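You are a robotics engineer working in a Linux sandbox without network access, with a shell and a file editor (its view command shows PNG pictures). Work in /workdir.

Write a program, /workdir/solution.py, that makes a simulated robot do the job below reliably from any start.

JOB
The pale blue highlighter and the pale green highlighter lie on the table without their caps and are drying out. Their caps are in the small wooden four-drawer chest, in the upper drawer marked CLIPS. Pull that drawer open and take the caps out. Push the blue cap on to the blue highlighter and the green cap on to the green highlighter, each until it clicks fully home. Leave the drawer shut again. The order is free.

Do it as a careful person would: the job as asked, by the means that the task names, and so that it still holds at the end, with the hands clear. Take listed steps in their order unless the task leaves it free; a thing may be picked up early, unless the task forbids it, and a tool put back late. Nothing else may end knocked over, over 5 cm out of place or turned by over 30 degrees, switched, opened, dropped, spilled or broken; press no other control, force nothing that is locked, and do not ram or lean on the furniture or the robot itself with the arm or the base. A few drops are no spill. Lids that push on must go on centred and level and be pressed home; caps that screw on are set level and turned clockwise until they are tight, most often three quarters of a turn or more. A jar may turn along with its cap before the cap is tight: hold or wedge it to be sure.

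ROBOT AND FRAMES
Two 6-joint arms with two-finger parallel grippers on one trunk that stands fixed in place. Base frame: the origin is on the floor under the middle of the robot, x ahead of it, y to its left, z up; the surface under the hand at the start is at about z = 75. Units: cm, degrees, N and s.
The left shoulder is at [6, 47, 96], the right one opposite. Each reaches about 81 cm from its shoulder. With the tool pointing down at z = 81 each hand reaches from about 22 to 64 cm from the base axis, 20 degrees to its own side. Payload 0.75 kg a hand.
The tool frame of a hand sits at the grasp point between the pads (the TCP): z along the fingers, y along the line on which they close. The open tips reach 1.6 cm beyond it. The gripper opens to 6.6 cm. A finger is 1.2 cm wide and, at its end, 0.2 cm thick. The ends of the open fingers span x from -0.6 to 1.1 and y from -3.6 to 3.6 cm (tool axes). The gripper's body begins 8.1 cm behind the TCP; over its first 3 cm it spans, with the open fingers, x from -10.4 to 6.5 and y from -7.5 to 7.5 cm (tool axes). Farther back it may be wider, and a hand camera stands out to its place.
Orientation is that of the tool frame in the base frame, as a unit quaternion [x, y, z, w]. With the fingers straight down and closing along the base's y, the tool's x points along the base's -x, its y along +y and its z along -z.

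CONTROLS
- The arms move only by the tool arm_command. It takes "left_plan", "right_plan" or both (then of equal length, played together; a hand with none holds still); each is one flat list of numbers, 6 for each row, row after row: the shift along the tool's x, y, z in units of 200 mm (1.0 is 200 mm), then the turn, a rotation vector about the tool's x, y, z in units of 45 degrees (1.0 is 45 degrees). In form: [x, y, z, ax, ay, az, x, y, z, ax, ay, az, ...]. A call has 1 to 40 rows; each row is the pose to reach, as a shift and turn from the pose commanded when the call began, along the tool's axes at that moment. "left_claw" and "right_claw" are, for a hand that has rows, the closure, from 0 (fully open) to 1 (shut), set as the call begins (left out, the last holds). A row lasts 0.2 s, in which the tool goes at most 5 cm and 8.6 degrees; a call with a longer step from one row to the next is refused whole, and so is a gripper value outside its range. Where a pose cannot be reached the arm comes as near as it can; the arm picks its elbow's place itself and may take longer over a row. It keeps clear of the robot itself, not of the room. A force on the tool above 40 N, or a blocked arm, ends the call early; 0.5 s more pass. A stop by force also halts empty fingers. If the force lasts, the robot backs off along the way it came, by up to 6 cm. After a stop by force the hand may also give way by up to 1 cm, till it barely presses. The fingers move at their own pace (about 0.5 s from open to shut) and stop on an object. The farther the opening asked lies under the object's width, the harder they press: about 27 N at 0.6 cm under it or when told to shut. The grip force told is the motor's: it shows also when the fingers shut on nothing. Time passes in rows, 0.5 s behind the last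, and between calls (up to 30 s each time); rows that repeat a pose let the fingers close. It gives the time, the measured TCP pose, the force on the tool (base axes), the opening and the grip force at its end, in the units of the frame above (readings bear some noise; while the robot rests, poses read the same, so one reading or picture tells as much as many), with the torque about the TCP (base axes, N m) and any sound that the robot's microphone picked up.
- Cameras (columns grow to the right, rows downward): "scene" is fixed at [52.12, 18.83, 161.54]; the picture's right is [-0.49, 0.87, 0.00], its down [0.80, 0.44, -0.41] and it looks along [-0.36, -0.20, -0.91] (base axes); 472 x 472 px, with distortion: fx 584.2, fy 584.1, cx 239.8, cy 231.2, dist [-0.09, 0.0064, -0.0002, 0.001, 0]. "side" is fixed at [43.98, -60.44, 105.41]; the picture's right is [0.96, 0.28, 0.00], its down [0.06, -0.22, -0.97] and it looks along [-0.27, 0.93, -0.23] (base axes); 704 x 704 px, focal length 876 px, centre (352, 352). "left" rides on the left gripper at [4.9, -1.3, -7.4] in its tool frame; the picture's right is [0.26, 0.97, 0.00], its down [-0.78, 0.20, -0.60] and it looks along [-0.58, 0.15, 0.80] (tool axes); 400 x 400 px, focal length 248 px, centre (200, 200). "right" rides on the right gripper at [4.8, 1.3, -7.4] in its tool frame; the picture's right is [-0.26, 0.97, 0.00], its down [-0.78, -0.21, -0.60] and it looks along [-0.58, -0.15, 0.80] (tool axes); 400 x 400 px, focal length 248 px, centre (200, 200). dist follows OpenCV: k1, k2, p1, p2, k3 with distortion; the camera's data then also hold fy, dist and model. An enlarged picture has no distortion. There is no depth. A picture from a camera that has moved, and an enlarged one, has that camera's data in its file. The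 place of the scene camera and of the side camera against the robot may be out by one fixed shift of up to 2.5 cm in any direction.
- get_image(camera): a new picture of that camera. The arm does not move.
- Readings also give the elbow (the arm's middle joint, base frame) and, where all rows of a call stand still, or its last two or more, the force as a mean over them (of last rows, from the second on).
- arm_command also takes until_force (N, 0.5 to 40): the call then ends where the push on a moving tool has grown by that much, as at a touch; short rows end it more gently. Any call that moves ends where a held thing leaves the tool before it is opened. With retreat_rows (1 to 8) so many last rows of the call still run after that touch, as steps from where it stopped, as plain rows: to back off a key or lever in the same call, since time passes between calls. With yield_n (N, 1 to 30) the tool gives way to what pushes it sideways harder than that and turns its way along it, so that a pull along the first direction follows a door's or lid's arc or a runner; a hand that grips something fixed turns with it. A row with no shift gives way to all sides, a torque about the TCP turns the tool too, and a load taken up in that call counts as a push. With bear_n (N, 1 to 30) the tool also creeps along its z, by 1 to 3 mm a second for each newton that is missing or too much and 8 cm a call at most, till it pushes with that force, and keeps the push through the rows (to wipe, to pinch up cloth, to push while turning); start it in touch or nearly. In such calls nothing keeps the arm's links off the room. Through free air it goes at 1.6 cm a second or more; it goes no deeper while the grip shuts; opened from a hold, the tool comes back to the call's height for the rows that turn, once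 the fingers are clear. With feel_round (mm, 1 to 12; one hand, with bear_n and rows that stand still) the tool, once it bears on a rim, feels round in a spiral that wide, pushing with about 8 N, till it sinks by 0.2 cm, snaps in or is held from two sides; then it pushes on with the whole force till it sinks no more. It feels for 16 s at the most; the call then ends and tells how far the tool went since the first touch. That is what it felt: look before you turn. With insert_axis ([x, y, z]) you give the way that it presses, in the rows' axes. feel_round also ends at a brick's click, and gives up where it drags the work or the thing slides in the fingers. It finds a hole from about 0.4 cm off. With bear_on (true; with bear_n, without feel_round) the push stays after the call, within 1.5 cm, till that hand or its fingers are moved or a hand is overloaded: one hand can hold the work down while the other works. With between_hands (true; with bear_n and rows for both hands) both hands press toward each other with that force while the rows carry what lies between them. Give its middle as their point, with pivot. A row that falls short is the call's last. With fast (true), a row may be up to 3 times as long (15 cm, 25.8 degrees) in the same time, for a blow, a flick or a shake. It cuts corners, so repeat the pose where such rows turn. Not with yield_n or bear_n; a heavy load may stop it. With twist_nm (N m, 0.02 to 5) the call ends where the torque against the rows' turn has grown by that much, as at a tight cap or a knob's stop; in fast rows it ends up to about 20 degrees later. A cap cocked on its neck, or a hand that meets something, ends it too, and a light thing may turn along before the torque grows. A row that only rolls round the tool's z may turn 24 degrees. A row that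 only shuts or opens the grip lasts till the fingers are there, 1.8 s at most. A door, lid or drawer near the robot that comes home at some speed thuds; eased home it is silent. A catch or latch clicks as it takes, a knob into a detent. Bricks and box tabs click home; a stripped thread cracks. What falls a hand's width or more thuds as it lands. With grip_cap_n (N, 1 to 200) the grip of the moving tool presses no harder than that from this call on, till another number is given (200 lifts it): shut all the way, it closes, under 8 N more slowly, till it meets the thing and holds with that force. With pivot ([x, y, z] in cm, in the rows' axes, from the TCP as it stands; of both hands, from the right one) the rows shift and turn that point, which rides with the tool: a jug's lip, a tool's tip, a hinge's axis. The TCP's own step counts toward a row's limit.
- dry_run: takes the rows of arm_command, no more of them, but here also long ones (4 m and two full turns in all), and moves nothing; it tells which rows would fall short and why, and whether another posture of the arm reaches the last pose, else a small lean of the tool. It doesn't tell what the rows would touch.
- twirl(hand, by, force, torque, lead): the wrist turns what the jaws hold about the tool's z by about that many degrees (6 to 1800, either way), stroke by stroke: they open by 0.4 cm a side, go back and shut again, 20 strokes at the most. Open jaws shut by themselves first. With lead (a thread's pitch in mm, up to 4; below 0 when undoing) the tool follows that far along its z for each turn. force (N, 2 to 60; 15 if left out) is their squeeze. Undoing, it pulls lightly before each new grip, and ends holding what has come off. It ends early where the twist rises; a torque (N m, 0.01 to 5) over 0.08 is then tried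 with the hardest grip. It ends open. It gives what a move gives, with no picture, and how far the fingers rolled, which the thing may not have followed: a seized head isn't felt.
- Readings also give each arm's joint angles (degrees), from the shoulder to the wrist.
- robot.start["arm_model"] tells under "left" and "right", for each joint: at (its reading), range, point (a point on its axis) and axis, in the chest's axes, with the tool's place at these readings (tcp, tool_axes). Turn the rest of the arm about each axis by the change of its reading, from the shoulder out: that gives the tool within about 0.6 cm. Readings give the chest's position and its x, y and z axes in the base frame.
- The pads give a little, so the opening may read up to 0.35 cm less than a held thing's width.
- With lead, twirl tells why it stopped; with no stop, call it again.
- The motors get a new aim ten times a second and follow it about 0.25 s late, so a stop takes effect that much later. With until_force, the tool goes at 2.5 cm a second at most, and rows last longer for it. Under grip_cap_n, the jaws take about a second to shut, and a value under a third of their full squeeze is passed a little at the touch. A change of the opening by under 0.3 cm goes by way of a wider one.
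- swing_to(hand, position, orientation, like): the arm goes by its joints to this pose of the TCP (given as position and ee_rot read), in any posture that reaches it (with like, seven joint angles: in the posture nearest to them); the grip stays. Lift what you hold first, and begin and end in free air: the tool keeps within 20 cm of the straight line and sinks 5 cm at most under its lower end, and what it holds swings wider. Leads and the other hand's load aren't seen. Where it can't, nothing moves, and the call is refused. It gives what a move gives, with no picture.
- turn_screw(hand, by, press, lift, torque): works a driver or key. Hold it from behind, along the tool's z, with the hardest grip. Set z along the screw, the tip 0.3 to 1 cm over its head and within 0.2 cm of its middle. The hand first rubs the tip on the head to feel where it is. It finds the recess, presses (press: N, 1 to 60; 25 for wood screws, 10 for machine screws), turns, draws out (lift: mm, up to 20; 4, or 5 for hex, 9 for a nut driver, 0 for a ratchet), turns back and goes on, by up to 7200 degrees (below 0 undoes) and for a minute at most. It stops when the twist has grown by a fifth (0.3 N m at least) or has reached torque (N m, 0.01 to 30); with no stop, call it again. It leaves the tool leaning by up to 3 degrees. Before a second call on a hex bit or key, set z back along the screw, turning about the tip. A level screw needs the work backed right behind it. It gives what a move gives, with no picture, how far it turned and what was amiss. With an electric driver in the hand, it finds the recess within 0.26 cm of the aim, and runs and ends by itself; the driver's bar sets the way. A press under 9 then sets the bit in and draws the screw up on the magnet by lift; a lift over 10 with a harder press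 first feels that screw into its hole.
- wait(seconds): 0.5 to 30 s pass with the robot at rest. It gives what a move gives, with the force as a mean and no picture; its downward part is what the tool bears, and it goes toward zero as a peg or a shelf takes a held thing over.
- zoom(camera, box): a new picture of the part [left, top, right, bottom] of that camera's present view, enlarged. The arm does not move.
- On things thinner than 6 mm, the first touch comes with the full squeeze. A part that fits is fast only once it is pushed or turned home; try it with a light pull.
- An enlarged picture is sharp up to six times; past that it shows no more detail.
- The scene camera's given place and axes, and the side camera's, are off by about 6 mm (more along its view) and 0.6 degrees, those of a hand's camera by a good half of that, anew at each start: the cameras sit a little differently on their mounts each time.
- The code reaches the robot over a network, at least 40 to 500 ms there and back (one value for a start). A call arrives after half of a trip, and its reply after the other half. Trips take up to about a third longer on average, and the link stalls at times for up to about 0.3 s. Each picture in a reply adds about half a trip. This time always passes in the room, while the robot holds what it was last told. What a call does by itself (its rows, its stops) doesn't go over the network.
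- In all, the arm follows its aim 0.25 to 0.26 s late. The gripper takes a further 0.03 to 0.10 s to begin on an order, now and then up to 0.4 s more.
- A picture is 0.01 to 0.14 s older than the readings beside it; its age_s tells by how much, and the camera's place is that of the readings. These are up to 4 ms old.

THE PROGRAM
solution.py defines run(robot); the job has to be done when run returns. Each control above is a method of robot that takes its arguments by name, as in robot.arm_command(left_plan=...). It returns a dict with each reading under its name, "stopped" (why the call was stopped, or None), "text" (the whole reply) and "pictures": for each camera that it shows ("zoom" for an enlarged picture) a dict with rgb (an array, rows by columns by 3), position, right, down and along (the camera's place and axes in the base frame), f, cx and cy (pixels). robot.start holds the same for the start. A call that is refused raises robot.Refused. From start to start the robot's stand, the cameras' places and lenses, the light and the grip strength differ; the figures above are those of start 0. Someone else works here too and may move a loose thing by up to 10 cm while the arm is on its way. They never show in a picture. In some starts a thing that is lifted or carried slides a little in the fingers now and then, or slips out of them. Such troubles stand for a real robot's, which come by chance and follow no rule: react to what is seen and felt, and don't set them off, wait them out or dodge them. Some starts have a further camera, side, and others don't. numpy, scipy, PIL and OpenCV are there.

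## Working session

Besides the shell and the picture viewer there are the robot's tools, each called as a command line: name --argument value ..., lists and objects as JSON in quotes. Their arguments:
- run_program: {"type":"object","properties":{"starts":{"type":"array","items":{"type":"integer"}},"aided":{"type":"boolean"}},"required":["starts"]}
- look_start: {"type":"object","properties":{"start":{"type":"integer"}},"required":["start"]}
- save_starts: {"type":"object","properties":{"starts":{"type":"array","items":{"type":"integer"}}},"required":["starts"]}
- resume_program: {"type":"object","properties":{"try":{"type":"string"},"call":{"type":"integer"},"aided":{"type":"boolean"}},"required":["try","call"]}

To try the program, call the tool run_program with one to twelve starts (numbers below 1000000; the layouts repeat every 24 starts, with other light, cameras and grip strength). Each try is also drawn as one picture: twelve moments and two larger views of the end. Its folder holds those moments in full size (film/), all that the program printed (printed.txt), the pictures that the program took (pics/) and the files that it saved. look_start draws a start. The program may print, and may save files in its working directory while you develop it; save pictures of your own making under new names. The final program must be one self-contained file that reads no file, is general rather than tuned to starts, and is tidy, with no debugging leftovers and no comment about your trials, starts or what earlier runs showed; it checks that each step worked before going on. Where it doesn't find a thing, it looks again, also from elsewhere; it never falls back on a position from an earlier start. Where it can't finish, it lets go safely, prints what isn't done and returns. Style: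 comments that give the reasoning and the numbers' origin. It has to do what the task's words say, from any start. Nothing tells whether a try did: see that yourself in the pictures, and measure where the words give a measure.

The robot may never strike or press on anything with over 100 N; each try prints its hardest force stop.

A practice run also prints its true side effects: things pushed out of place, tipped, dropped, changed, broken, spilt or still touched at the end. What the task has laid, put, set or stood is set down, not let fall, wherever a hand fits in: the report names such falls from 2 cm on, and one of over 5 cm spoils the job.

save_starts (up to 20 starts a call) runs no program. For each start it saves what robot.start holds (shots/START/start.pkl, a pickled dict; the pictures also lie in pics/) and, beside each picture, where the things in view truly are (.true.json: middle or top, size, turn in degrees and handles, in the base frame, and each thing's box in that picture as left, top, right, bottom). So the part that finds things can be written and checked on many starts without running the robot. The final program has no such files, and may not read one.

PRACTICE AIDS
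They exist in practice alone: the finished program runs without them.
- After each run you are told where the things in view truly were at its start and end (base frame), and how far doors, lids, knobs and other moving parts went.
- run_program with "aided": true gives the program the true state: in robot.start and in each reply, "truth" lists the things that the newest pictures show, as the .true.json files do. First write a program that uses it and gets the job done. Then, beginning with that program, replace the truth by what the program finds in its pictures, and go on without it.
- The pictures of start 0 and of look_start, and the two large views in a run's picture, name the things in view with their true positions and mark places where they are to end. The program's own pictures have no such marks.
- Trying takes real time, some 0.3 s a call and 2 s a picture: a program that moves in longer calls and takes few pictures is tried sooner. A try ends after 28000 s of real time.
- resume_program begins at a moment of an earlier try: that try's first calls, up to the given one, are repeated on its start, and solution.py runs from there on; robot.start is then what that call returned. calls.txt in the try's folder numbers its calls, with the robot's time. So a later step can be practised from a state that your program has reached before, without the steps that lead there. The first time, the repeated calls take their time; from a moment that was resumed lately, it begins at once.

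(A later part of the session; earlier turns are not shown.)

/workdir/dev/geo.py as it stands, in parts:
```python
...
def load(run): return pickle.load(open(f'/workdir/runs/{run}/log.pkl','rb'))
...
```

```bash
cd /workdir; cat dev/p6_task.py | tail -n +331
```

```text
    def good_grips(self, arm, thing, others, for_joining):
        """The grips that leave room on the way down, best first: each the hand's pose in the thing's frame, and the
        opening."""
        obstacles = self.obstacles() + [other.bounds for other in others]
        obstacles.append(table(thing.corners[:, 2].min() - 0.65))  # the soft arm may brush what the thing rests on
        chest, options = furniture(self.chest, self.column, self.out), []
        least = 0.05 if upright(thing.frame) or self.setbacks > 1 else 0.25  # what lies can be drawn to a better place
        for tool, width, worth in grips(thing, for_joining):
            for opening in width + np.array([1.9, 1.4, 0.9]):
                free = room([moved(tool, way_up(tool) * up) for up in (0, 1.5, 3, 6)], hand_points(opening), obstacles)
                if free > least:
                    score = worth + min(free, 0.5) + 0.12 * (opening - width) + 0.05 * self.whim()
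                    options.append((score, tool, width, opening))
                if not -0.5 < free < 0.5:  # enough; or more lacks than the narrowest opening would gain
                    break
        for _, tool, width, opening in sorted(options, key=lambda option: -option[0]):
            closing = np.vstack([hand_points(gap) for gap in np.arange(width, opening, 0.4)])  # no wall may be caught
            # The chest's place comes from the left arm, and the two arms' readings differ by up to 3 cm.
            clear = arm is self.left or room([tool], spread_over([BODY]), chest) > 3
            if (clear and room([tool], closing, obstacles) > 0 and arm.reaches(tool, 0.2)
                    and arm.reaches(moved(tool, way_up(tool) * 9))):
                yield inverse(thing.frame) @ tool, opening

    def taking(self, thing, others):
        """The hand and the grip with which the thing can be taken for the joining; or None. The left hand needs a
        cap by its closed end, so one that lies is taken by the right hand and passed over."""
        arm = self.left if upright(thing.frame) else self.right
        return next(((arm, grip) for grip in self.good_grips(arm, thing, others, True)), None)

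    def fetch(self, shape):
        """Takes up a pen or a cap in the grip that the joining needs."""
        for _ in range(6):
            thing, others = self.find(shape)
            taking = self.taking(thing, others)
            if taking:
                break
            self.rearrange(thing, others)
        else:
            raise Trouble("it cannot be taken in the right grip")
        arm, grip = taking
        self.pick(arm, thing, others, *grip)
        if shape is PEN:
            self.homes.setdefault(self.colour, self.origins[arm] @ pose(Z * (NOSE - CAP_LENGTH)))
        self.see_held(arm, not upright(thing.frame))
        if (self.held[arm][1][0, 2] > 0) != (arm is self.right):
            raise Trouble("it was taken up the wrong way round")
        self.ready.add(arm)

    def apart(self, pens, thing):
        """Of entries for the pens by colour, those that are not for the thing itself."""
        return [entry for colour, entry in pens.items() if colour != self.colour or thing.shape is CAP]

    def neighbours(self, thing):
        """What lies on the table besides that thing: what the last look showed, and pens that it may have missed."""
        return self.others + self.apart(self.pens, thing)

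    def is_free(self, place):
        """Whether a thing put there is clear of the others, which were seen from afar and may be misread by 3 cm."""
        return room([place.frame], spread_over(place.shape), [other.bounds for other in self.neighbours(place)]) > 3

    def free_places(self, thing, near):
        """Free places on the table for the thing, which is turned about the vertical only; first those near a point."""
        obstacles = self.obstacles() + [Thing(CAPPED, home).bounds for home in self.apart(self.homes, thing)]
        height = thing.middle[2] - thing.corners[:, 2].min()
        # The table is bare to the right of the chest and before it, where its edge is 16 cm away.
        spots = box((-11, -8.5, -5, -2.5, 0, 3, 6, 9), range(-42, 22, 3), range(0, 360, 30))
        spots = spots[(spots[:, 0] < -6) | (spots[:, 1] < -14)]
        turned = [0 if upright(thing.frame) else angle(turn(Z * yaw) @ thing.frame[:3, 2], Y) for yaw in spots[:, 2]]
        far = np.linalg.norm(spots[:, :2] - carry(inverse(self.chest), near)[:2], axis=1)
        for x, y, yaw in spots[np.argsort(0.3 * far + 0.03 * np.array(turned) + 0.2 * np.abs(spots[:, 0]))]:
            frame = pose(self.on_table(x, y, height), turn(Z * yaw)) @ pose(-thing.middle) @ thing.frame
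            place = Thing(thing.shape, frame)
            if self.is_free(place) and room([frame], spread_over(thing.shape), obstacles) > 2.5:
                yield place

    def gets_to(self, arm, tool):
        """Whether the hand can set something down at that pose. The stand's box has a margin of its own."""
        points, chest = hand_points(4), furniture(self.chest, self.column, self.out)
        return room([tool], points, chest) > 1 and room([tool], points, [STAND]) > 0.3 and arm.reaches(tool, 0.2)

    def rearrange(self, thing, others):
        """Moves a thing that has come to lie awkwardly to where it can be taken for the joining, with whichever hand
        can do so. If there is no such place within reach, it goes to any other, which may allow a better grip."""
        holds = [(arm, grip) for arm in ((self.left, self.right) if thing.high else (self.right, self.left))
                 for grip in islice(self.good_grips(arm, thing, others, False), 20)]
        places = list(self.free_places(thing, SHARED if thing.shape is CAP else thing.middle))

        def first_move(places):
            return next(((arm, grip, place) for place in places for arm, grip in holds
                         if self.gets_to(arm, place.frame @ grip[0])), None)

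        good = (place for place in places[:300] if self.taking(place, self.neighbours(thing)))
        move = holds and first_move(islice(good, 30))
        dbg("rearrange", len(holds), bool(move))
        if not move and self.out > 1 and not thing.high:
            self.slide_drawer(0)  # it may be the drawer that is in the way
            return
        move = move or first_move(self.chance.permutation(places)[:200])
        if move:
            arm, grip, place = move
            dbg("station", arm.side, carry(inverse(self.chest), place.middle), place.frame[:3, 2])
            self.pick(arm, thing, others, *grip)
            self.put_down(arm, place.frame @ grip[0] @ self.held[arm][1])
        else:
            self.draw_out(thing, others)

    def track(self, arm, thing, slack, hidden):
        """The thing found anew within slack of where it was."""
        picture = arm.look(thing.corners[:, None] + cube(slack + 0.5)).without(hidden)
        sight = CloseSight(picture, CAP) if thing.shape is CAP else Sight(picture, thing.shape, brightness, 0.02)
        guess = sight.sweep(swung(thing, (-4, 0, 4)), toward(picture, thing.middle), [slack] * 3, (0.08, 0.08, 0.3))[0]
        thing = Seen(sight, guess, [1, 1, 1, 2, 2, 4] if thing.shape is CAP else [1, 1, 1, 3, 3, 0.1], 0.3)
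        show(thing.fit, "track"); dbg("track", thing.middle, round(thing.share, 2), thing.seen, round(thing.tint, 2))
        if thing.share < (0.55 if thing.shape is CAP else 0.8):
            raise Trouble("it is no longer where it was seen")
        return thing

    def misreading(self, arm, thing):
        """How far a thing on the table lies from where the arm read it from farther off (6 degrees make 4 cm there),
        and how it is rolled: a pen may have fallen on its narrow side, and would then seem 3 cm farther than it is."""
        sight = Sight(arm.look(), thing.shape, brightness, 0.02)
        shifts, axes, tried = grid((6, 6, 0), (0.25, 0.25, 1)), toward(sight.picture, thing.middle), []
        rolls = [pose(axes=turn(Z * roll)) for roll in ((0,) if thing.shape is CAP else (0, 90))]
        for shift, roll in product(rivals(shifts, sight.scores(thing.frame, shifts @ axes.T, 0.5), 8), rolls):
            near = Thing(thing.shape, moved(thing.frame, axes @ shift) @ roll)
            view = toward(sight.picture, near.middle)
            guess = sight.sweep(swung(near, range(-9, 10, 3)), view, (1.2, 1.2, 2), (0.12, 0.12, 0.5))[0]
            found = Seen(sight, guess, [1, 1, 1, 5, 3, 3], 0.4)
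            if found.share > 0.75 and abs(found.tint - thing.tint) < 0.15:  # the two colours' tints are 0.25 apart
                shift = found.middle - thing.middle
                tried.append((found.seen * (found.share - 0.6) - abs(shift[2]), shift, roll))
        dbg("realign", [(round(score, 1), shift, round(heading(roll[:3, 0]))) for score, shift, roll in sorted(tried, key=lambda entry: -entry[0])[:1]], len(tried))
        if not tried:
            raise Trouble("it no longer lies as it was seen")
        return max(tried, key=lambda entry: entry[0])[1:]

    def home_in(self, arm, thing, hidden, grip, opening, way, slack):
        """Brings the hand from that way to its grip on the thing, and returns the thing as last seen. Only its place
        follows what is seen: turned, it would lose the room that was planned for it; the pads square the thing."""
        first, point, axes = thing, carry(grip, TIP), (thing.frame @ grip)[:3, :3]

        def look(thing, slack):
            return self.track(arm, thing, slack, [solid + thing.middle - first.middle for solid in hidden])

        try:
            before = thing = look(thing, slack)
            # With its axes 6 degrees off, the hand strays by 1 mm for each cm. A share of what it strayed on one stage
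            # is allowed for on the next. It lines up at 2.5 cm, where the tips are about to pass a standing cap's top.
            for distance, tries, share in ((5, 1, 0), (2.5, 3, 0.5), (0, 3, 0.8)):
                stray, before = share * (thing.middle - before.middle), thing
                for _ in range(tries):
                    tips = carry(thing.frame, point) + way * distance + stray
                    stopped = arm.move(tips_at(tips, axes), 1.0, opening)["stopped"]
                    self.check_hands()
                    if stopped or (carry(arm.tool, TIP) - tips) @ way > 0.8:
                        raise Trouble("something is in the fingers' way")
                    thing, stray = look(thing, 1.2 if distance > 3 else 0.6), 0
                    miss = carry(thing.frame, point) - carry(arm.tool, TIP)
                    dbg("   miss", miss, distance, miss + way * distance)
                    if np.linalg.norm(np.cross(miss, way) if distance else miss) < 0.22:
                        break
        except Trouble:
            arm.move(moved(arm.tool, way * 8))
            raise
        return thing

    def take_hold(self, arm, thing, opening, way):
        arm.grip(0)
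        dbg("shut", arm.opening)
        if not 0.9 < arm.opening < (WIDE if opening < CAP_LENGTH else CAP_LENGTH) + 0.02:
            arm.grip(opening)
            arm.move(moved(arm.tool, way * 8))
            raise Trouble("the fingers missed it")
        self.held[arm] = thing.shape, squared(inverse(arm.tool) @ thing.frame)

    def come_down(self, arm, thing, others, grip, opening):
        """Brings the empty hand to its grip on a thing that lies or stands, and returns the thing as last seen."""
        self.put_back(arm)
        self.ready.discard(arm)
        if not thing.high or arm is self.right:
            self.park(self.other(arm))
        way = way_up(thing.frame @ grip)
        dbg("grip", arm.side, (thing.frame @ grip)[:3, 0], (thing.frame @ grip)[:3, 2], opening)
        self.travel(arm, moved(thing.frame @ grip, way * 9), max(opening, 4.5))
        if not thing.high:
            shift, roll = self.misreading(arm, thing)
            thing, grip = Thing(thing.shape, moved(thing.frame, shift) @ roll), inverse(roll) @ grip
            others = [Thing(other.shape, moved(other.frame, shift)) for other in others]
        hidden = [carry(other.frame, other.shape[0]) for other in others]
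        return self.home_in(arm, thing, hidden, grip, opening, way, 2 if thing.high else 1.2)

    def pick(self, arm, thing, others, grip, opening):
        way = way_up(thing.frame @ grip)
        self.take_hold(arm, self.come_down(arm, thing, others, grip, opening), opening, way)
        self.origins[arm] = self.holding(arm)
        if thing.shape is not CAP:
            self.pens.pop(self.colour, None)
        arm.move(moved(arm.tool, way * 7 if thing.high else Z * 3), 1.0)
        self.check_hands()

    def draw_out(self, thing, others):
        """Draws a thing out of a corner under the tips of the shut fingers, which need no room beside it."""
        arm, obstacles = self.looker(thing.middle), self.obstacles() + [other.bounds for other in others]
        shift = max((turn(Z * yaw) @ X * far for yaw, far in product(range(0, 360, 15), (1.5, 3))),
                    key=lambda shift: room([pose(thing.middle + Z * 4)], [shift], obstacles) + 0.1 * self.whim())
        axis = thing.frame[:3, 2] * (1, 1, 0)
        along = axis * (axis @ unit(shift))
        top = thing.middle + Z * (CAP_LENGTH if upright(thing.frame) else THIN) / 2
        options = []
        # Lengthwise it slides, and is taken by the nearer end; crosswise it rolls on ahead, so the tips start behind.
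        for (tool, _, worth), behind in product(grips(thing, False), (0, 0.25, 0.5)):
            tool = tips_at(top + along - behind * (unit(shift) - along), tool[:3, :3])
            free = room([tool, moved(tool, shift), moved(tool, way_up(tool) * 3)], hand_points(0), obstacles)
            if free > 0:
                options.append((min(free, 0.4) + 0.2 * worth + 0.4 * behind, tool))
        for _, tool in sorted(options, key=lambda option: -option[0]):
            way = way_up(tool)
            if arm.reaches(tool, 0.2) and arm.reaches(moved(tool, way * 11)):
                dbg("draw", shift, carry(tool, TIP) - top, tool[:3, 2], tool[:3, 0])
                above = moved(tool, way * 2.5)  # lower down, the shut fingers hide the thing
                self.come_down(arm, thing, others, inverse(thing.frame) @ above, 0)
                arm.move(moved(arm.tool, -way * 2.5), 0.5)
                arm.play([arm.aim] * 5 + line(arm.aim, moved(arm.aim, shift), 0.2, 1), bear_n=2)
                dbg("drawn", carry(arm.tool, TIP) - top)
                arm.push(way * 6)
                arm.relax()
                return
        raise Trouble("there is no room for the fingers")

    def put_down(self, arm, place):
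        """Lowers what the hand holds at the place, given as the thing's own frame, till it rests, and lets go."""
        self.park(self.other(arm))
        self.travel(arm, moved(self.bringing(arm, place), Z * 3.5))
        self.see_held(arm)
        arm.move(moved(self.bringing(arm, place), Z * 2), 0.8)
< truncated lines 236-328 >
...right, self.bringing(right, frame))
            self.travel(left, moved(self.holding(right) @ pose(Z * 7, self.twist), Z * 4) @ inverse(cap), opening)
            if max(self.see_held(arm) for arm in self.team if arm in self.held) < 6:
                break
        self.greet()

    def fingers_of(self, arm, bridge):
        return [carry(bridge @ arm.tool, solid) for part in fingers(arm.opening) for solid in part]

    def greet(self):
        """Finds what the right hand holds in the left camera, and so the bridge: what turns the right arm's readings
        into the left's. It is seen nearly end on, so the fingers round it help to tell how far off it is."""
        left, right = self.team
        shape, frame = self.held[right][0], self.holding(right)
        picture = left.look(carry(frame, box((-4, 4), (-4, 4), (-6, NOSE + 2))))
        if left in self.held:
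            picture = picture.without([carry(self.holding(left), CAP[0])])
        hand = inverse(self.held[right][1])
        ends, roots = ([carry(hand, solid) for solid in part] for part in fingers(right.opening))
        sight = CloseSight(picture, shape + ends)
        shifts, axes = grid((4, 4, 3), (0.2, 0.2, 1.5)), toward(picture, frame[:3, 3])

        def fits():
            for shift in rivals(shifts, sight.scores(frame, shifts @ axes.T, 0.2), 3):
                place = moved(frame, axes @ shift)
                view = toward(picture, place[:3, 3])
                place = moved(place, view[:, 2] * ((frame - place)[:3, 3] @ view[:, 2]))
                # Each arm's readings may be turned by 6 degrees from the truth.
                for rough in sight.sweep(leant(place, (12, 12, 8), 4), view, (0.45, 0.45, 4), (0.11, 0.11, 1))[:4]:
                    guess = sight.sweep(leant(rough, (2, 2, 2), 2), view, (0.16, 0.16, 1), (0.08, 0.08, 0.5))[0]
                    near = CloseSight(picture.without([carry(guess, root) for root in roots]), shape + ends)
                    yield fit_near(near, guess, [0.5, 0.5, 0.5, 3, 3, 3])

        fit = best_of(fits(), 0.72)
        show(fit, "greet"); dbg("greet", difference(fit.frames[0], frame), fit.share, fit.seen)
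        if fit.share[0] < 0.5:
            raise Trouble("the left camera does not find what the right hand holds")
        self.bridge = fit.frames[0] @ inverse(frame)

    def take_cap(self, gap):
        """The left hand takes a cap, as if it stood, that the right hand holds or that hangs on its pen at that gap."""
        cap = Thing(CAP, self.bridge @ self.holding(self.right) @ pose(Z * gap, self.twist))
        grip, way = moved(END_GRIP, Z * 0.15 * self.whim()), cap.frame[:3, 2]
        cap = self.home_in(self.left, cap, self.fingers_of(self.right, self.bridge), grip, END_OPENING, way, 1.5)
        self.take_hold(self.left, cap, END_OPENING, way)
        self.ready.add(self.left)
        return way

    def hand_over(self):
        """Passes a cap that lay on its side from the right hand to the left."""
        left, right = self.team
        self.meet()
        axis = self.take_cap(0)
        self.origins[left] = pose(self.origins[right][:3, 3])
        del self.held[right]
        right.grip(3.0)
        left.move(moved(left.tool, axis * 6), 1.0)
        self.check_hands()

    # ------------------------------------------------------------ putting the cap on

    def see_joint(self, slack, again=True):
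        """Fits pen and cap in both cameras at once; returns the cap's frame in the pen's."""
        left, right = self.team
        left.rest()
        self.check_hands()
        pen, cap, bridge = self.holding(right), self.holding(left), self.bridge
        sights = []
        for arm, pen_here, cap_here, across in ((right, pen, inverse(bridge) @ cap, inverse(bridge)),
                                                (left, bridge @ pen, cap, bridge)):
            picture = arm.look(np.vstack([carry(pen_here, box((-1.5, 1.5), (-1.5, 1.5), (-4,))),
                                          carry(cap_here, box((-1, 1), (-1, 1), (CAP_LENGTH + 0.5,)))]))
            picture = picture.without(self.fingers_of(self.other(arm), across))
            sights += [CloseSight(picture.without([carry(cap_here, CAP[0])]), PEN),
                       CloseSight(picture.without([carry(pen_here, solid) for solid in PEN[2:]]), CAP)]
        nib = pen @ pose(Z * NOSE)

        def sweep(rough, lean, reach, step):
            """Bridges near the rough one, best first, turned about the nib and shifted."""
            shifts = grid([reach] * 3, [step] * 3)
            tried = [rough @ guess @ inverse(nib) for guess in leant(nib, [lean] * 3, lean or 1)]
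            scores = np.array([sights[1].scores(inverse(one) @ cap, -shifts @ one[:3, :3], step)
                               + sights[2].scores(one @ pen, shifts, step) for one in tried])
            return [pose(shifts[scores[k].argmax()]) @ tried[k] for k in np.argsort(-scores.max(1))]

        def fitted(start):
            def place(x):
                new_pen, new_cap = nudged(pen, x[:6]), nudged(cap, x[6:12])
                new_bridge = start @ nudged(pen, x[12:]) @ inverse(pen)
                return [new_pen, inverse(new_bridge) @ new_cap, new_bridge @ new_pen, new_cap]

            # Each sits nearly fast in its fingers; what is uncertain is how the hands stand to each other.
            spread = [0.1, 0.05, 0.1, 1, 1, 1] * 2 + [0.3] * 3 + [min(4 * slack ** 1.5, 3)] * 3
            return Fit(sights, place, spread, (7, 5, 4, 3, 3))

        def fits():
            yield fitted(sweep(bridge, 0, slack, max(slack / 14, 0.04))[0])
            for rough in sweep(bridge, 6, slack, 0.17)[:6]:  # seen end on, the pen has told little of how it leans
                yield fitted(sweep(rough, 2.5, 0.25, 0.08)[0])

        fit = best_of(fits(), 0.8)
        if fit.share[[0, 3]].min() < 0.62 and again:  # one of them has slid in its fingers
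            show(fit, "joint"); dbg("TROUBLE slid?", fit.share)
            for arm in self.team:
                self.see_held(arm)
            return self.see_joint(max(slack, 1.0), False)
        if fit.share.min() < 0.4:
            show(fit, "joint"); dbg("TROUBLE lost", fit.share)
            raise Trouble("the cameras have lost sight of pen or cap")
        pen, _, pen_from_left, cap = fit.frames
        self.bridge = pen_from_left @ inverse(pen)
        self.held = {right: (PEN, inverse(right.tool) @ pen), left: (CAP, inverse(left.tool) @ cap)}
        joint = inverse(pen_from_left) @ cap
        show(fit, "joint"); dbg("joint", difference(joint, pose(axes=self.twist)), fit.share, fit.seen, "s", difference(self.bridge @ pen, bridge @ pen), true_joint())
        return joint

    def cap_at(self, gap, shift=(0, 0, 0)):
        """The left hand's pose for the cap to be in line with the pen, that far from its shoulder."""
        pen = self.bridge @ self.holding(self.right)
        return self.bringing(self.left, moved(pen @ pose(Z * gap, self.twist), shift))

    def insert(self):
        """Brings the nib into the cap's mouth. The hole leaves it 0.3 cm of play the thin way and 0.2 the wide way."""
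        # The right camera sees the cap only from near by; while the bridge is rough, it is safer under the nib.
        axis = (self.bridge @ self.holding(self.right))[:3, 2]
        self.left.move(self.cap_at(3.9, 1.3 * unit(axis * axis[2] - Z)), 1.0)
        self.see_joint(1.7)
        gap, slack = 3.3, 0.7
        for _ in range(16):
            for step in (NOSE + 0.1, NOSE - 0.2, gap) if gap < NOSE else (gap,):
                self.left.move(self.cap_at(step), 0.4)
                self.check_hands()
            x, y, z = self.see_joint(slack)[:3, 3]
            if z < NOSE - 0.4 and abs(x) < 0.4 and abs(y) < 0.4:
                return
            slack = 0.5
            if gap < NOSE:  # the nib has met the rim
                gap = NOSE + 0.7
            else:
                gap = NOSE - 0.7 if z < NOSE + 0.7 and abs(x) < 0.17 and abs(y) < 0.13 else NOSE + 0.4
        raise Trouble("the nib does not go into the cap")

    def press_home(self):
        """Both arms lean toward each other, so that the joint stays where it is, harder and harder till it snaps."""
        left, right = self.team
        left.heard = ""
        for gap in (0.7, 0.1):
            left.move(self.cap_at(gap), 0.3)
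            self.see_joint(0.5)
        cap, pen, aims = self.holding(left), self.holding(right), (left.aim, right.aim)
        strains = left.strain(-cap[:3, 2], cap[:3, 3]), right.strain(pen[:3, 2], pen[:3, 3])

        def bear(start, end):
            plans = [[moved(aim, *np.split(strain * force, 2)) for force in np.linspace(start, end, 7)[1:]]
                     for aim, strain in zip(aims, strains)]
            stopped = left.play(plans[0], None, plans[1])["stopped"]
            left.rest()
            self.check_hands()
            if stopped:
                raise Trouble("the push was stopped")

        force = 0
        while not self.clicked():
            if force == 30:  # the robot itself stops at 40 N, and its reading of force is 10 N out
                bear(force, 0)
                raise Trouble("the cap does not click home")
            force += 6
            bear(force - 6, force)
        dbg("force", force)
        bear(force, force + 3)
        self.see_joint(0.3)
        bear(force + 3, force / 2)  # the cap comes off at a light pull, so some push stays till the fingers are open

    def clicked(self):
        heard = self.left.heard
        return max(heard.rfind("snap"), heard.rfind("click")) > heard.rfind("pop")

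    def join(self):
        left, right = self.team
        self.meet()
        axis, cap, pen = (self.bridge @ self.holding(right))[:3, 2], self.held[left][1], self.held[right][1]
        try:
            self.insert()
            self.press_home()
        except Trouble:
            engaged = carry(inverse(self.bridge @ right.tool @ pen), carry(left.tool @ cap, Z * 0))[2] < NOSE
            left.move(moved(left.tool, axis * 7), 1.0, None if left in self.held else END_OPENING)
            if engaged and right in self.held and left not in self.held:
                self.take_cap(0.8)
                left.move(moved(left.tool, axis * 7), 1.0)
            raise
        del self.held[left]
        left.grip(3.0)
        left.move(left.tool @ pose(-Z * 7))
        if not self.clicked():
            raise Trouble("the cap has come off again")
        self.held[right] = CAPPED, self.held[right][1]
        self.capped.add(self.colour)

    # ------------------------------------------------------------ the whole job

    def prepare(self):
        """Calibrates each camera high over the table on its own side, from other places too if need be."""
        for arm, z, views in ((self.right, 101, ((38, -20, 12), (42, -28, 30), (34, -12, 45))),
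                              (self.left, 105, ((24, 16, 28), (30, 24, 40), (26, 6, 15)))):
            self.calibrate(arm, [pose((x, y, z), hand_axes(0, lean)) for x, y, lean in views])

    def lay_back(self):
        """Lays the capped pen where it was found, and makes sure that it lies there with its cap on."""
        right, home = self.right, self.homes[self.colour]
        for _ in range(2):
            laid = right in self.held
            if laid:
                place = laid_like(self.origins[right], home)
                if self.out > 1 and room([self.bringing(right, place)], hand_points(WIDE), self.obstacles()) < 2:
                    self.slide_drawer(0)
                self.put_down(right, place)
            try:
                pen, others = self.find(CAPPED)
            except Trouble:
                self.capped.remove(self.colour)
                self.strays[self.colour] = home[:3, 3]
                raise
            if pen.frame[:3, 2] @ home[:3, 2] < 0:  # capped, it looks the same both ways; a fall does not swing it far
                pen = Thing(CAPPED, pen.frame @ end_for_end(CAPPED), pen.tint)
            dbg("laid", pen.middle - carry(home, middle_of(CAPPED)), angle(pen.frame[:3, 2], home[:3, 2]))
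            if laid or np.linalg.norm((pen.frame - home)[:2, 3]) < 2 and angle(pen.frame[:3, 2], home[:3, 2]) < 15:
                return
            grip = next((grip for grip in self.good_grips(right, pen, others, False)
                         if right.reaches(laid_like(pen.frame, home) @ grip[0], 0.2)), None)
            if not grip:
                return
            self.pick(right, pen, others, *grip)

    def do_pen(self):
        left, right = self.team
        self.check_hands()
        if self.setbacks % 4 == 3:  # the grips themselves may be at fault
            self.ready.clear()
        while self.colour not in self.capped:
            for arm in set(self.held) - self.ready:
                self.put_back(arm)
            if right in self.held and self.held[right][0] is CAP:
                self.hand_over()
            elif right not in self.held and (left in self.held or self.colour not in self.strays):
                self.fetch(PEN)  # first, as a rule: it can wait low over the table, where a fall does no harm
            elif left not in self.held:
                self.fetch(CAP)
            else:
                self.join()
        self.lay_back()

    def free_hands(self):
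        for arm in self.team:
            self.put_back(arm)

    def shut_drawer(self):
        if self.out > 0.3 or not self.views:
            self.slide_drawer(0)

    def persist(self, tries, step):
        """Whether the step worked out within so many tries. Each try begins from how things are then."""
        for self.setbacks in range(tries):
            try:
                if self.setbacks:
                    for arm in self.team:
                        arm.relax()
                step()
                return True
            except (Trouble, ValueError) as trouble:  # the second from a fit that has nothing in view to work on
                dbg("TROUBLE", trouble, [t["centre"] + [t["yaw"], t["tilt"]] for t in truth("highlighter") + truth("highlighter cap")])
                print(f"Setback: {trouble}.")
        return False

    def do(self):
        """Does the job, and returns what is left undone."""
        if self.persist(3, self.prepare) and self.persist(4, self.open_drawer):
            for self.colour in COLOURS:
                if not self.persist(11, self.do_pen) and not self.persist(3, self.free_hands):
                    break
        undone = [f"the {colour} highlighter is not capped" for colour in COLOURS if colour not in self.capped]
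        if self.held:
            undone.append("no place was found to set down what is held")
        if self.out > 0.3 and not self.persist(4, self.shut_drawer):
            undone.append("the drawer is not shut")
        return undone


def run(robot):
    undone = Job(robot).do()
    print("Not done: " + "; ".join(undone) + "." if undone else "Both caps are on and the drawer is shut.")
```

```bash
cd /workdir; cat dev/p3_arm.py
```

```text
# ---------------------------------------------------------------- the arms

class Trouble(Exception):
    """A step did not work out."""


class Arm:
    """One arm with its hand and camera. Its poses are as its own motors read them, which is up to 2 cm and 6 degrees
    from the truth; so whatever it must meet exactly is found with its own camera from close by."""

    JOINTS = [0, 1, 3, 4, 5, 6]  # the readings' third entry is no joint
    # Degrees by which each joint's aim must lead before it turns down or up. Friction and weight set them, so they
    # change with the posture and are learnt anew from every move; these are their means over the table.
    LEADS = np.array([[-0.17, -1.5, -0.35, -0.1, -0.45, -0.25], [0.13, 0.6, 0.48, 0.3, -0.1, 0.1]])
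    # N m for each degree that a joint's aim leads by more: the slope of the motor's torque over that lead.
    STIFFNESS = np.array([3.0, 3.7, 6.0, 1.0, 2.1, 1.0])
    # Degrees that each joint may need for a correction of 5 cm and 10 degrees.
    SPARE = np.array([15, 15, 33, 15, 15, 22])
    FULL = 6.6  # the widest opening

    def __init__(self, robot, side, team):
        self.robot, self.side, self.team = robot, side, team
        self.model = {key: np.array(value) for key, value in robot.start["arm_model"][side].items()}
        self.trunk = np.array(robot.start["chest position"], float)
        # The robot stops 5 degrees short of a joint's end and keeps the elbow bent by 15; the aim leads by 2 more.
        self.limits = self.model["range"][self.JOINTS].T + np.array([[7, 7, 19, 7, 7, 7], [-7] * 6])
        self.note(robot.start)
        self.aim, self.leads, self.first_joints = self.tool, self.LEADS.copy(), self.joints
        self.lens = Picture(robot.start["pictures"][side])
        self.mount = inverse(self.tool) @ self.lens.frame  # the camera's frame in the tool's
        self.still, self.heard, self.relaxed = True, "", None

    def call(self, control, **arguments):
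        """Calls a control of the robot, and lets both arms take note of the reply."""
        try:
            reply = getattr(self.robot, control)(**arguments)
        except self.robot.Refused as refusal:
            raise Trouble(f"the robot refused a call ({refusal})") from refusal
        for arm in self.team:
            arm.heard += str(reply.get("heard", ""))
            if "left_position" in reply:
                arm.note(reply)
                arm.still = control == "wait"
        return reply

    def note(self, reply):
        self.tool = pose(reply[self.side + "_position"], Rotation.from_quat(reply[self.side + "_ee_rot"]).as_matrix())
        self.joints = np.array(reply[self.side + "_joint angles"], float)[self.JOINTS]
        self.opening = reply[self.side + "_opening"]

    def kinematics(self, joints):
        """The tool's pose at these joint angles, and how it shifts and turns with each."""
        frame, lines = pose(self.trunk), []
        for value, k in zip(joints, self.JOINTS):
            axis, point = unit(self.model["axis"][k]), self.model["point"][k]
            lines.append((frame[:3, :3] @ axis, carry(frame, point)))
            rotation = turn(axis * (value - self.model["at"][k]))
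            frame = frame @ pose(point - rotation @ point, rotation)
        tool = frame @ pose(self.model["tcp"], self.model["tool_axes"].T)
        axes, points = np.array(lines).transpose(1, 0, 2)
        return tool, np.vstack([np.radians(np.cross(axes, tool[:3, 3] - points)).T, axes.T])

    def follow(self, path, joints):
        """The joint angles, and their effects on the tool, along a path of poses that begins at these angles."""
        states = []
        for goal in path:
            for _ in range(3):
                tool, effect = self.kinematics(joints)
                joints = joints + np.clip(joint_turns(effect, difference(goal, tool)), -10, 10)
            states.append((joints, effect))
        return states

    def state(self):
        return self.follow([self.tool], self.joints)[0]

    def spare(self, joints):
        """How far the joints are from their limits, as a share of what a large correction may need."""
        return np.min(np.array([joints - self.limits[0], self.limits[1] - joints]) / self.SPARE)

    def unwinding(self, joints, goal, pace):
        """Poses on which all joints turn evenly to the goal, ending in the posture in which the arm would get there
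        from its first one if it rolled the hand beforehand."""
        tool, effect = self.kinematics(self.first_joints)
        roll = heading(goal[:3, 0] @ tool[:3, :3]) * (effect[3:, 5] @ tool[:3, 2])
        end = self.first_joints + np.r_[np.zeros(5), roll]
        end = (self.follow(line(self.kinematics(end)[0], goal, 8, 12), end)[-1][0] + 180) % 360 - 180
        count = int(np.abs((end - joints) * (2.5 / pace, 2.5 / pace, 2.5 / pace, 1, 1, 1)).sum() / 7) + 2
        return [self.kinematics(between)[0] for between in np.linspace(joints, end, count)]

    def route(self, goal, pace, roundabout=False, start=None):
        """Poses on the way to the goal and the joints' states there; or None. The way is straight, unless a joint's
        stop bars that and a roundabout way is allowed. It begins where the arm is, or at start: (pose, joints)."""
        tool, joints = start or (self.tool, self.joints)
        for straight in (True, False)[:1 + roundabout]:
            path = line(tool, goal, pace, 6) if straight else self.unwinding(joints, goal, pace)
            states = self.follow(path, joints)
            spares = np.array([self.spare(state[0]) for state in states])
            miss = difference(goal, self.kinematics(states[-1][0])[0])
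            if (spares > min(spares[0] - 0.02, 0)).all() and np.abs(miss).max() < 0.5:
                return path, states
        return None

    def reaches(self, goal, spare=0.0):
        """Whether the arm gets there with that much to spare; and with the wrist bent, or it would move coarsely."""
        route = self.route(goal, 5.0, True)
        return route is not None and min(self.spare(route[1][-1][0]), abs(route[1][-1][0][4]) / 30) > spare

    def legs(self, stops):
        """The poses on the ways from stop to stop; or None."""
        start, paths = (self.tool, self.joints), []
        for stop in stops:
            route = self.route(stop, 2.5, True, start)
            if route is None:
                return None
            start = stop, route[1][-1][0]
            paths.append(route[0])
        return paths

    def rows(self, aims):
        """The poses as the robot wants them: from the present aim, in units of 20 cm and 45 degrees."""
        steps = [inverse(self.aim) @ aim for aim in aims]
        return [float(value) for step in steps for value in np.r_[step[:3, 3] / 20, turn_vector(step[:3, :3]) / 45]]

    def play(self, aims, opening=None, partner_aims=None, **options):
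        """Sends poses as rows; and as many for the other arm, if they are given."""
        plans = [(self, aims)] + [(arm, partner_aims) for arm in self.team if partner_aims and arm is not self]
        for first in range(0, len(aims), 40):
            order = {arm.side + "_plan": arm.rows(plan[first:first + 40]) for arm, plan in plans}
            if opening is not None:
                order[self.side + "_claw"] = float(np.clip(1 - opening / self.FULL, 0, 1))
            reply = self.call("arm_command", **order, **options)
            for arm, plan in plans:
                arm.aim = plan[:first + 40][-1]
                if reply["stopped"] or np.linalg.norm(arm.aim[:3, 3] - arm.tool[:3, 3]) > 7:
                    arm.aim = arm.tool  # after a stop, or out of reach, the robot aims where the arm has got to
            if self.aim is self.tool:
                break
        return reply

    def rest(self):
        """Lets the arms come to a stand and reads them again: they creep by a millimetre after a move."""
        if not self.still:
            self.call("wait", seconds=0.5)

    def strain(self, force, point):
        """The shift and turn of the aim at which the resting arm would bear on the point with that force."""
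        effect = self.state()[1]
        load = np.r_[np.degrees(force), np.cross(point - self.tool[:3, 3], force)] / 100
        return effect @ (effect.T @ load / self.STIFFNESS)

    def move(self, goal, pace=2.0, opening=None, roundabout=False):
        """Goes to the goal at so many cm a row. Each joint's aim leads by what the joint needs to move."""
        route = self.route(goal, pace, roundabout)
        if route is None:  # the robot would silently aim at the nearest pose instead, and all later rows would be off
            raise Trouble(f"a pose is out of the {self.side} arm's reach")
        path, states = route
        first, effect = states[0]
        lead, anchor, way, aims = np.clip(self.lag(effect), *self.leads), first, np.zeros(6), []
        for place, (joints, effect) in zip(path[1:], states[1:]):
            going = np.abs(joints - anchor) > 0.04
            way, anchor = np.where(going, np.sign(joints - anchor), way), np.where(going, joints, anchor)
            lead = np.select([way < 0, way > 0], self.leads, lead)
            aims.append(moved(place, *np.split(effect @ lead, 2)))
        # A row may go 5 cm and 8.6 degrees at most.
        rows = [row for a, b in zip([self.aim] + aims, aims + aims[-1:]) for row in line(a, b, 4.5, 8)[1:]]
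        reply = self.play(rows, opening)
        if not reply["stopped"]:
            joints, effect = self.state()
            lag = self.lag(effect)
            # A joint that went shows its lead; one that stayed shows only that its lead is greater.
            shown = (np.abs(joints - first) > 0.1) & going | (way * (lag - lead) > 0)
            self.leads += 0.7 * (lag - self.leads) * (shown & np.array([way < 0, way > 0]))
            self.leads = np.sort(np.clip(self.leads, self.LEADS - 1.5, self.LEADS + 1.5), axis=0)
        return reply

    def lag(self, effect):
        return joint_turns(effect, difference(self.aim, self.tool))

    def push(self, shift, pace=0.5):
        """Shifts the aim itself, so that a force that the hand already exerts is kept."""
        count = int(np.ceil(max(np.linalg.norm(shift) / pace, 1)))
        return self.play([moved(self.aim, np.multiply(shift, k / count)) for k in range(1, count + 1)])

    def grip(self, opening):
        """Sets the fingers and waits for them: they need up to 0.5 s to begin and 0.5 s to go."""
        if self.play([self.aim] * 5, opening)["stopped"]:  # a stop halts them, and friction alone can set one off
            self.play([self.aim] * 5, opening)

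    def relax(self):
        """Sets an aim that moves no joint. Rows count from the aim, so this clears any error in our record of it."""
        if self.aim is self.relaxed:  # each time the arm may sink a little
            return
        self.leads = self.LEADS.copy()
        aim = moved(self.tool, *np.split(self.state()[1] @ self.leads.mean(0), 2))
        with suppress(Trouble):  # close to the other hand this is refused, and the aim stays as it is
            self.call("swing_to", hand=self.side, position=aim[:3, 3].tolist(),
                      orientation=Rotation.from_matrix(aim[:3, :3]).as_quat().tolist(),
                      like=np.insert(self.joints, 2, 0).tolist())
            self.aim = self.relaxed = aim

    def look(self, at=None):
        """A picture from the hand, enlarged round the given points if there are any."""
        self.rest()
        if at is None:
            data = self.call("get_image", camera=self.side)["pictures"][self.side]
        else:
            self.lens.frame = self.tool @ self.mount
            data = self.call("zoom", camera=self.side, box=window(self.lens, at))["pictures"]["zoom"]
        picture = Picture(data)
        picture.frame = self.tool @ self.mount
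        picture.hidden = [carry(self.tool, solid) for part in fingers(self.opening) for solid in part]
        return picture

    def learn_mount(self, views):
        """Finds where the camera really sits from where the fingers show in views, given as (picture, opening)."""
        camera = self.mount[:3, 3]

        def fingers_frame(x):
            return pose(camera + x[:3], turn(x[3:])) @ pose(-camera)

        def sights(x, margin):
            result = []
            for picture, opening in views:
                ends, roots = fingers(opening)
                own = copy.copy(picture)
                own.frame, own.hidden = self.mount, [carry(fingers_frame(x), root) for root in roots]
                result.append(Sight(own, ends, darkness, 0.08, margin))
            return result

        x = np.zeros(6)
        for margin, reaches in ((14, (28, 20, 14, 10)), (6, (10, 6, 4, 3))):  # it is some 0.35 cm and degrees off
            fit = Fit(sights(x, margin), lambda v: [fingers_frame(v)] * len(views), [0.35] * 6, reaches, x)
            x = fit.x
        if fit.share.mean() < 0.4:
            return False
        self.mount = inverse(fit.frames[0]) @ self.mount
        return True


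def joint_turns(effect, motion):
    return np.linalg.solve(effect.T @ effect + 1e-4 * np.eye(6), effect.T @ motion)


def window(picture, points):
    """The square part of a picture that holds the points, enlarging six times at most."""
    pixels = np.clip(picture.project(np.reshape(points, (-1, 3))), 0, picture.size)
    low, high = pixels.min(0), pixels.max(0)
    size = int(np.clip((high - low).max(), picture.size / 6 + 1, picture.size - 1))
    left, top = np.clip((low + high - size) / 2, 0, picture.size - size).astype(int).tolist()
    return [left, top, left + size, top + size]
```

```bash
cd /workdir; sed -n '/def put_down/,/def fingers_of/p' dev/p6_task.py
```

```text
    def put_down(self, arm, place):
        """Lowers what the hand holds at the place, given as the thing's own frame, till it rests, and lets go."""
        self.park(self.other(arm))
        self.travel(arm, moved(self.bringing(arm, place), Z * 3.5))
        self.see_held(arm)
        arm.move(moved(self.bringing(arm, place), Z * 2), 0.8)
        top = arm.tool[2, 3]
        for depth in np.arange(0.6, 5, 0.6):  # the arm gives 1 cm to 5 N, so the touch shows as a lag, and is light
            before = arm.tool[2, 3]
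            arm.push(-Z * 0.6, 0.3)
            self.check_hands()
            if depth > 1.5 and top - arm.tool[2, 3] < depth - 0.5 and before - arm.tool[2, 3] < 0.35:
                break
        dbg("put", depth, difference(self.holding(arm), place))
        arm.push(Z * 0.5)
        shape, _ = self.held.pop(arm)
        if shape is CAP:
            self.strays[self.colour] = place[:3, 3]
        else:
            self.pens[self.colour] = Thing(shape, place)
        arm.grip(arm.opening + 1.5)
        arm.move(moved(arm.tool, Z * 9))

    def put_back(self, arm):
        """Frees the hand: a pen goes where it lay, unless a cap has fallen there; a cap goes to a free place."""
        if arm in self.held:
            shape, frame = self.held[arm]
            place = Thing(shape, self.origins[arm])
            if shape is PEN and self.colour in self.strays:
                self.survey(arm, place.middle - Y * 12)  # so that the place shows beyond the nib
            if shape is CAP or not self.is_free(place):
                places = self.free_places(place, place.middle)
                place = next((free for free in places if self.gets_to(arm, self.bringing(arm, free.frame))), place)
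            self.put_down(arm, place.frame)

    def see_held(self, arm, fresh=False):
        """Finds how the thing sits in the fingers now, and tells by how many degrees it has pivoted between them."""
        shape, frame = self.held[arm]
        picture = arm.look(carry(self.holding(arm), box((-2, 2), (-1.5, 1.5), (-4, CAP_LENGTH + 1))))
        self.check_hands()
        sight, starts = CloseSight(picture, shape), [frame]
        if fresh:  # on which facet it lay, and which end of a cap is which, show better from here than from afar
            starts += [squared(frame @ pose(axes=turn(Z * roll))) for roll in (45, 90, 135)]
            starts += [start @ end_for_end(CAP) for start in starts if shape is CAP]
        guesses = [(0, frame, self.holding(arm))]  # each with how much better than the first it must fit
        for start in starts:
            pivoted = [arm.tool @ pose(TIP, turn(Y * pitch)) @ pose(-TIP) @ start for pitch in range(-42, 43, 3)]
            guess = sight.sweep(pivoted, arm.tool[:3, :3], (1.3, 0.08, 1.3), (0.08, 0.08, 0.08))[0]
            guesses.append((0.03 if start is frame else 0.06, start, guess))
        fits = [(doubt, start, fit_near(sight, guess, [0.3, 0.1, 0.3, 2, 5, 2])) for doubt, start, guess in guesses]
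        _, start, fit = max(fits, key=lambda entry: entry[2].overall - entry[0])
        show(fit, "held"); dbg("held", arm.side, difference(inverse(arm.tool) @ fit.frames[0], frame), np.array([entry[2].overall for entry in fits]), fit.seen)
        if fit.overall > 0.6:
            self.held[arm] = shape, inverse(arm.tool) @ fit.frames[0]
            self.origins[arm] = self.origins[arm] @ inverse(frame) @ start
        return angle(self.held[arm][1][:3, 2], frame[:3, 2])

    # ------------------------------------------------------------ bringing the hands together

    def plan_meeting(self, cap):
        """The frame for what the right hand holds, and the turn about it of a cap that sits so in the left hand.

        Both cameras are to look down on the joint, so that it shows lit and against the bare table; and it is to be
        as low, and as far from the table's edge, as room and reach allow.
        """
        pen = self.held[self.right][1]
        obstacles, points = self.obstacles() + [table(TABLE)], hand_points(WIDE)
        spins = [180 - heading(carry(inverse(frame), arm.mount[:3, 3] * (1, 0, 1)))
                 for arm, frame in ((self.right, pen), (self.left, cap))]
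        half_turns = round((spins[1] - spins[0]) / 180)  # the cap fits both ways round
        spin, twist = (sum(spins) - 180 * half_turns) / 2, turn(Z * 180 * half_turns)
        options = []
        for x, y, height in product((-1, -4, -7, -10), (-22, -25, -28, -31), (11, 13, 15, 17, 20, 23)):
            place = self.on_table(x, y, height)
            for yaw, rise in product((-20, -10, 0, 10), (5, 15, 25, 35)):
                frame = pose(place, turn(Z * (90 + yaw)) @ turn(Y * (90 - rise)) @ turn(Z * spin))
                tools = [frame @ inverse(pen)] + [frame @ pose(Z * gap, twist) @ inverse(cap) for gap in (2, 6)]
                views = [place - carry(tool, arm.mount[:3, 3]) for arm, tool in zip((self.right, self.left), tools)]
                behind = [place + view * height / max(-view[2], 1) for view in views]
                apart = min(4, room([pose()], behind, [other.bounds for other in self.others]))
                cost = height - apart + 0.6 * abs(x + 2) + 0.05 * (abs(yaw) + abs(rise - 20)) + 2 * self.whim()
                options.append((cost, frame, tools))
        for _, frame, (right, near, far) in sorted(options, key=lambda option: option[0]):
            if (room([right, near, far], points, obstacles) > 2.5 and room([near, far], points, hand_boxes(right)) > 0
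                    and self.right.reaches(right, 0.5) and self.left.reaches(near, 1) and self.left.reaches(far, 0.5)):
                dbg("meet", carry(inverse(self.chest), frame[:3, 3]), frame[:3, 2])
                return frame, twist
        self.ready.clear()  # so that all is taken anew
        raise Trouble("the hands cannot be brought together")

    def meet(self):
        """Brings the left hand to 7 cm before what the right hand holds: with its cap, or open to take one."""
        left, right = self.team
        for _ in range(3):  # what slides on the way spoils the plan
            cap, opening = (self.held[left][1], None) if left in self.held else (inverse(END_GRIP), END_OPENING)
            frame, self.twist = self.plan_meeting(cap)
            if room([left.tool], hand_points(left.opening), hand_boxes(self.bringing(right, frame))) < 3:
                self.park(left)
            self.travel(right, self.bringing(right, frame))
            self.travel(left, moved(self.holding(right) @ pose(Z * 7, self.twist), Z * 4) @ inverse(cap), opening)
            if max(self.see_held(arm) for arm in self.team if arm in self.held) < 6:
                break
        self.greet()

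    def fingers_of(self, arm, bridge):
```

```bash
cd /workdir; cat > dev/t90.py <<'E'
import pickle,glob,re,sys,collections
hits=collections.Counter()
for f in sorted(glob.glob('/workdir/runs/0[23]*/log.pkl')):
    try: start,log=pickle.load(open(f,'rb'))
    except Exception as e: continue
    for i,(c,a,r) in enumerate(log):
        if not isinstance(r,dict): continue
        t=r.get('text','')
        if 'out of reach' in t or 'robot\'s body' in t:
            m=[l for l in t.split('\n') if 'reach' in l or 'body' in l]
            hits[f.split('/')[3]]+=1
            if hits[f.split('/')[3]]<=2:
                print(f.split('/')[3],i,c,r.get('left_position'),r.get('right_position'),m[0][:260])
print(hits)
E
python3 dev/t90.py 2>&1 | cut -c1-420 | tail -30
```

```text
023_start8 2 arm_command [30.17, -0.23, 106.65] [44.12, -26.42, 99.83] left hand out of reach, approached as far as the arm can: row 6 (row 6: the arm is stretched; short by 2.1 cm and 5.0 degrees)
023_start8 3 arm_command [30.12, -0.35, 106.81] [44.12, -26.42, 99.84] left hand out of reach, approached as far as the arm can: row 1 (row 1: the arm is stretched; short by 2.0 cm and 4.0 degrees)
027_start2 176 arm_command [36.32, 14.41, 98.2] [31.12, -5.35, 88.65] right hand out of reach, approached as far as the arm can: row 23 (row 23: the arm would meet the other arm; short by 0.8 cm and 8.0 degrees)
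039_start221 241 arm_command [32.69, 18.75, 97.99] [28.75, 3.03, 93.27] right hand out of reach, approached as far as the arm can: row 25 (row 25: the arm would meet the other arm; short by 0.1 cm and 5.0 degrees)
039_start222 69 arm_command [16.89, 10.46, 92.35] [21.08, -8.51, 80.47] right hand out of reach, approached as far as the arm can: row 2 (row 2: the arm would meet the robot's body; short by 0.4 cm and 0.0 degrees)
039_start222 85 arm_command [16.86, 10.47, 92.27] [21.12, -8.59, 79.7] right hand out of reach, approached as far as the arm can: row 3 (row 3: the arm would meet the robot's body; short by 0.6 cm and 0.0 degrees)
Counter({'039_start222': 17, '023_start8': 4, '027_start2': 1, '039_start221': 1})
```

```bash
cd /workdir; cat dev/mk.sh; cat dev/fin.sh; grep -n "def hand_axes" -A6 dev/p0_geom.py; cat dev/head.py | head -40; python3 - <<'E'
import pickle
start,log=pickle.load(open('/workdir/runs/039_start222/log.pkl','rb'))
for i in (69,85):
    c,a,r=log[i]
    print(r['text'][:1200]); print([k for k in r])
print(start.keys())
E
```

```text
#!/bin/bash
cd /workdir/dev; cat p0_geom.py p1_fit.py p2_shapes.py p3_arm.py p4_find.py p5_plan.py p6_task.py hooks.py inj.py > ../solution.py; for l in "$@"; do echo "$l" >> ../solution.py; done; python3 -m py_compile ../solution.py && wc -l ../solution.py
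#!/bin/bash
# the final, self-contained build
cd /workdir/dev; cat head.py p0_geom.py p1_fit.py p2_shapes.py p3_arm.py p4_find.py p5_plan.py p6_task.py | grep -v "dbg(\|show(" | python3 -c "
import re,sys
s=sys.stdin.read()
s=re.sub(r'\n+(# -{64} )',r'\n\n\n\1',s)
sys.stdout.write(s)" > ${1:-../solution.py}; python3 -m py_compile ${1:-../solution.py} && wc -l ${1:-../solution.py}
74:def hand_axes(yaw, lean):
75-    """Fingers down and closing along y, then leant with the tips forward, then turned about the vertical."""
76-    return turn(Z * yaw) @ turn(-Y * lean) @ np.diag([-1.0, 1.0, -1.0])
77-
"""Caps two highlighters with the caps from the drawer marked CLIPS, lays them back and shuts the drawer.

The left hand finds the chest, reads its labels, pulls the drawer open and takes a cap; the right hand takes the pen
of that colour. The hands meet low over the table, lead the nib into the cap and press till it snaps.

The arms read their poses up to 2 cm and 6 degrees off, and their forces 10 N or more, while the nib has 2 mm of play.
So every place comes from the hands' own cameras, from ever nearer, by laying known shapes on the edges in their
pictures. A step that does not work out raises Trouble, and the job goes on from how things are found to be then.
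"""

time: 112.0
left_position: [16.89, 10.46, 92.35]
left_ee_rot: [-0.02, 0.969, -0.001, 0.248]
left_contact_force: [0.9, 1.4, 1.7]
left_ft_torque: [0.06, -0.05, 0.03]
left_opening: 4.52
left_grasp_force: 0.1
left_joint angles: [88.0, 9.1, 0.0, 110.5, -32.3, 63.9, 105.8]
left_elbow: [6.39, 36.41, 124.69]
right_position: [21.08, -8.51, 80.47]
right_ee_rot: [0.704, 0.705, -0.061, -0.063]
right_contact_force: [1.7, 3.1, 5.8]
right_ft_torque: [-0.3, 0.07, 0.08]
right_opening: 3.39
right_grasp_force: 0.1
right_joint angles: [64.2, 28.9, 0.0, 101.1, 11.3, 54.8, 147.3]
right_elbow: [14.59, -29.31, 119.4]
right hand out of reach, approached as far as the arm can: row 2 (row 2: the arm would meet the robot's body; short by 0.4 cm and 0.0 degrees)
right joints allow a turn about the tool's z of: [0.0, 0.0]
chest position: [0.01, 0.01, 95.99]
chest axes: [[1.0, 0.0, 0.0], [0.0, 1.0, 0.0], [0.0, 0.0, 1.0]]
['stopped', 'text', 'time', 'left_position', 'left_ee_rot', 'left_contact_force', 'left_ft_torque', 'left_opening', 'left_grasp_force', 'left_joint angles', 'left_elbow', 'right_position', 'right_ee_rot', 'right_contact_force', 'right_ft_torque', 'right_opening', 'right_grasp_force', 'right_joint angles', 'right_elbow', 'right hand out of reach, approached as far as the arm can', "right joints allow a turn about the tool's z of", 'chest position', 'chest axes', 'truth', 'pictures']
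time: 149.0
left_position: [16.86, 10.47, 92.27]
left_ee_rot: [-0.021, 0.969, 0.0, 0.248]
left_contact_force: [0.2, 0.3, 0.3]
left_ft_torque: [0.02, -0.04, -0.07]
left_opening: 4.52
left_grasp_force: 0.0
left_joint angles: [88.0, 9.2, 0.0, 110.5, -32.3, 63.8, 105.9]
left_elbow: [6.4, 36.29, 124.71]
right_position: [21.12, -8.59, 79.7]
right_ee_rot: [0.707, 0.702, -0.064, -0.061]
right_contact_force: [0.5, -1.3, 4.2]
right_ft_torque: [-0.32, 0.09, 0.13]
right_opening: 3.39
right_grasp_force: 0.1
right_joint angles: [64.1, 30.0, 0.0, 101.0, 11.2, 54.3, 147.5]
right_elbow: [14.8, -28.9, 118.99]
right hand out of reach, approached as far as the arm can: row 3 (row 3: the arm would meet the robot's body; short by 0.6 cm and 0.0 degrees)
right joints allow a turn about the tool's z of: [0.0, 0.0]
chest position: [0.01, 0.01, 95.99]
chest axes: [[1.0, 0.0, 0.0], [0.0, 1.0, 0.0], [0.0, 0.0, 1.0]]
['stopped', 'text', 'time', 'left_position', 'left_ee_rot', 'left_contact_force', 'left_ft_torque', 'left_opening', 'left_grasp_force', 'left_joint angles', 'left_elbow', 'right_position', 'right_ee_rot', 'right_contact_force', 'right_ft_torque', 'right_opening', 'right_grasp_force', 'right_joint angles', 'right_elbow', 'right hand out of reach, approached as far as the arm can', "right joints allow a turn about the tool's z of", 'chest position', 'chest axes', 'truth', 'pictures']
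dict_keys(['stopped', 'text', 'time', 'left_position', 'left_ee_rot', 'left_contact_force', 'left_ft_torque', 'left_opening', 'left_grasp_force', 'left_joint angles', 'left_elbow', 'right_position', 'right_ee_rot', 'right_contact_force', 'right_ft_torque', 'right_opening', 'right_grasp_force', 'right_joint angles', 'right_elbow', 'chest position', 'chest axes', 'truth', 'pictures', 'arm_model'])
```

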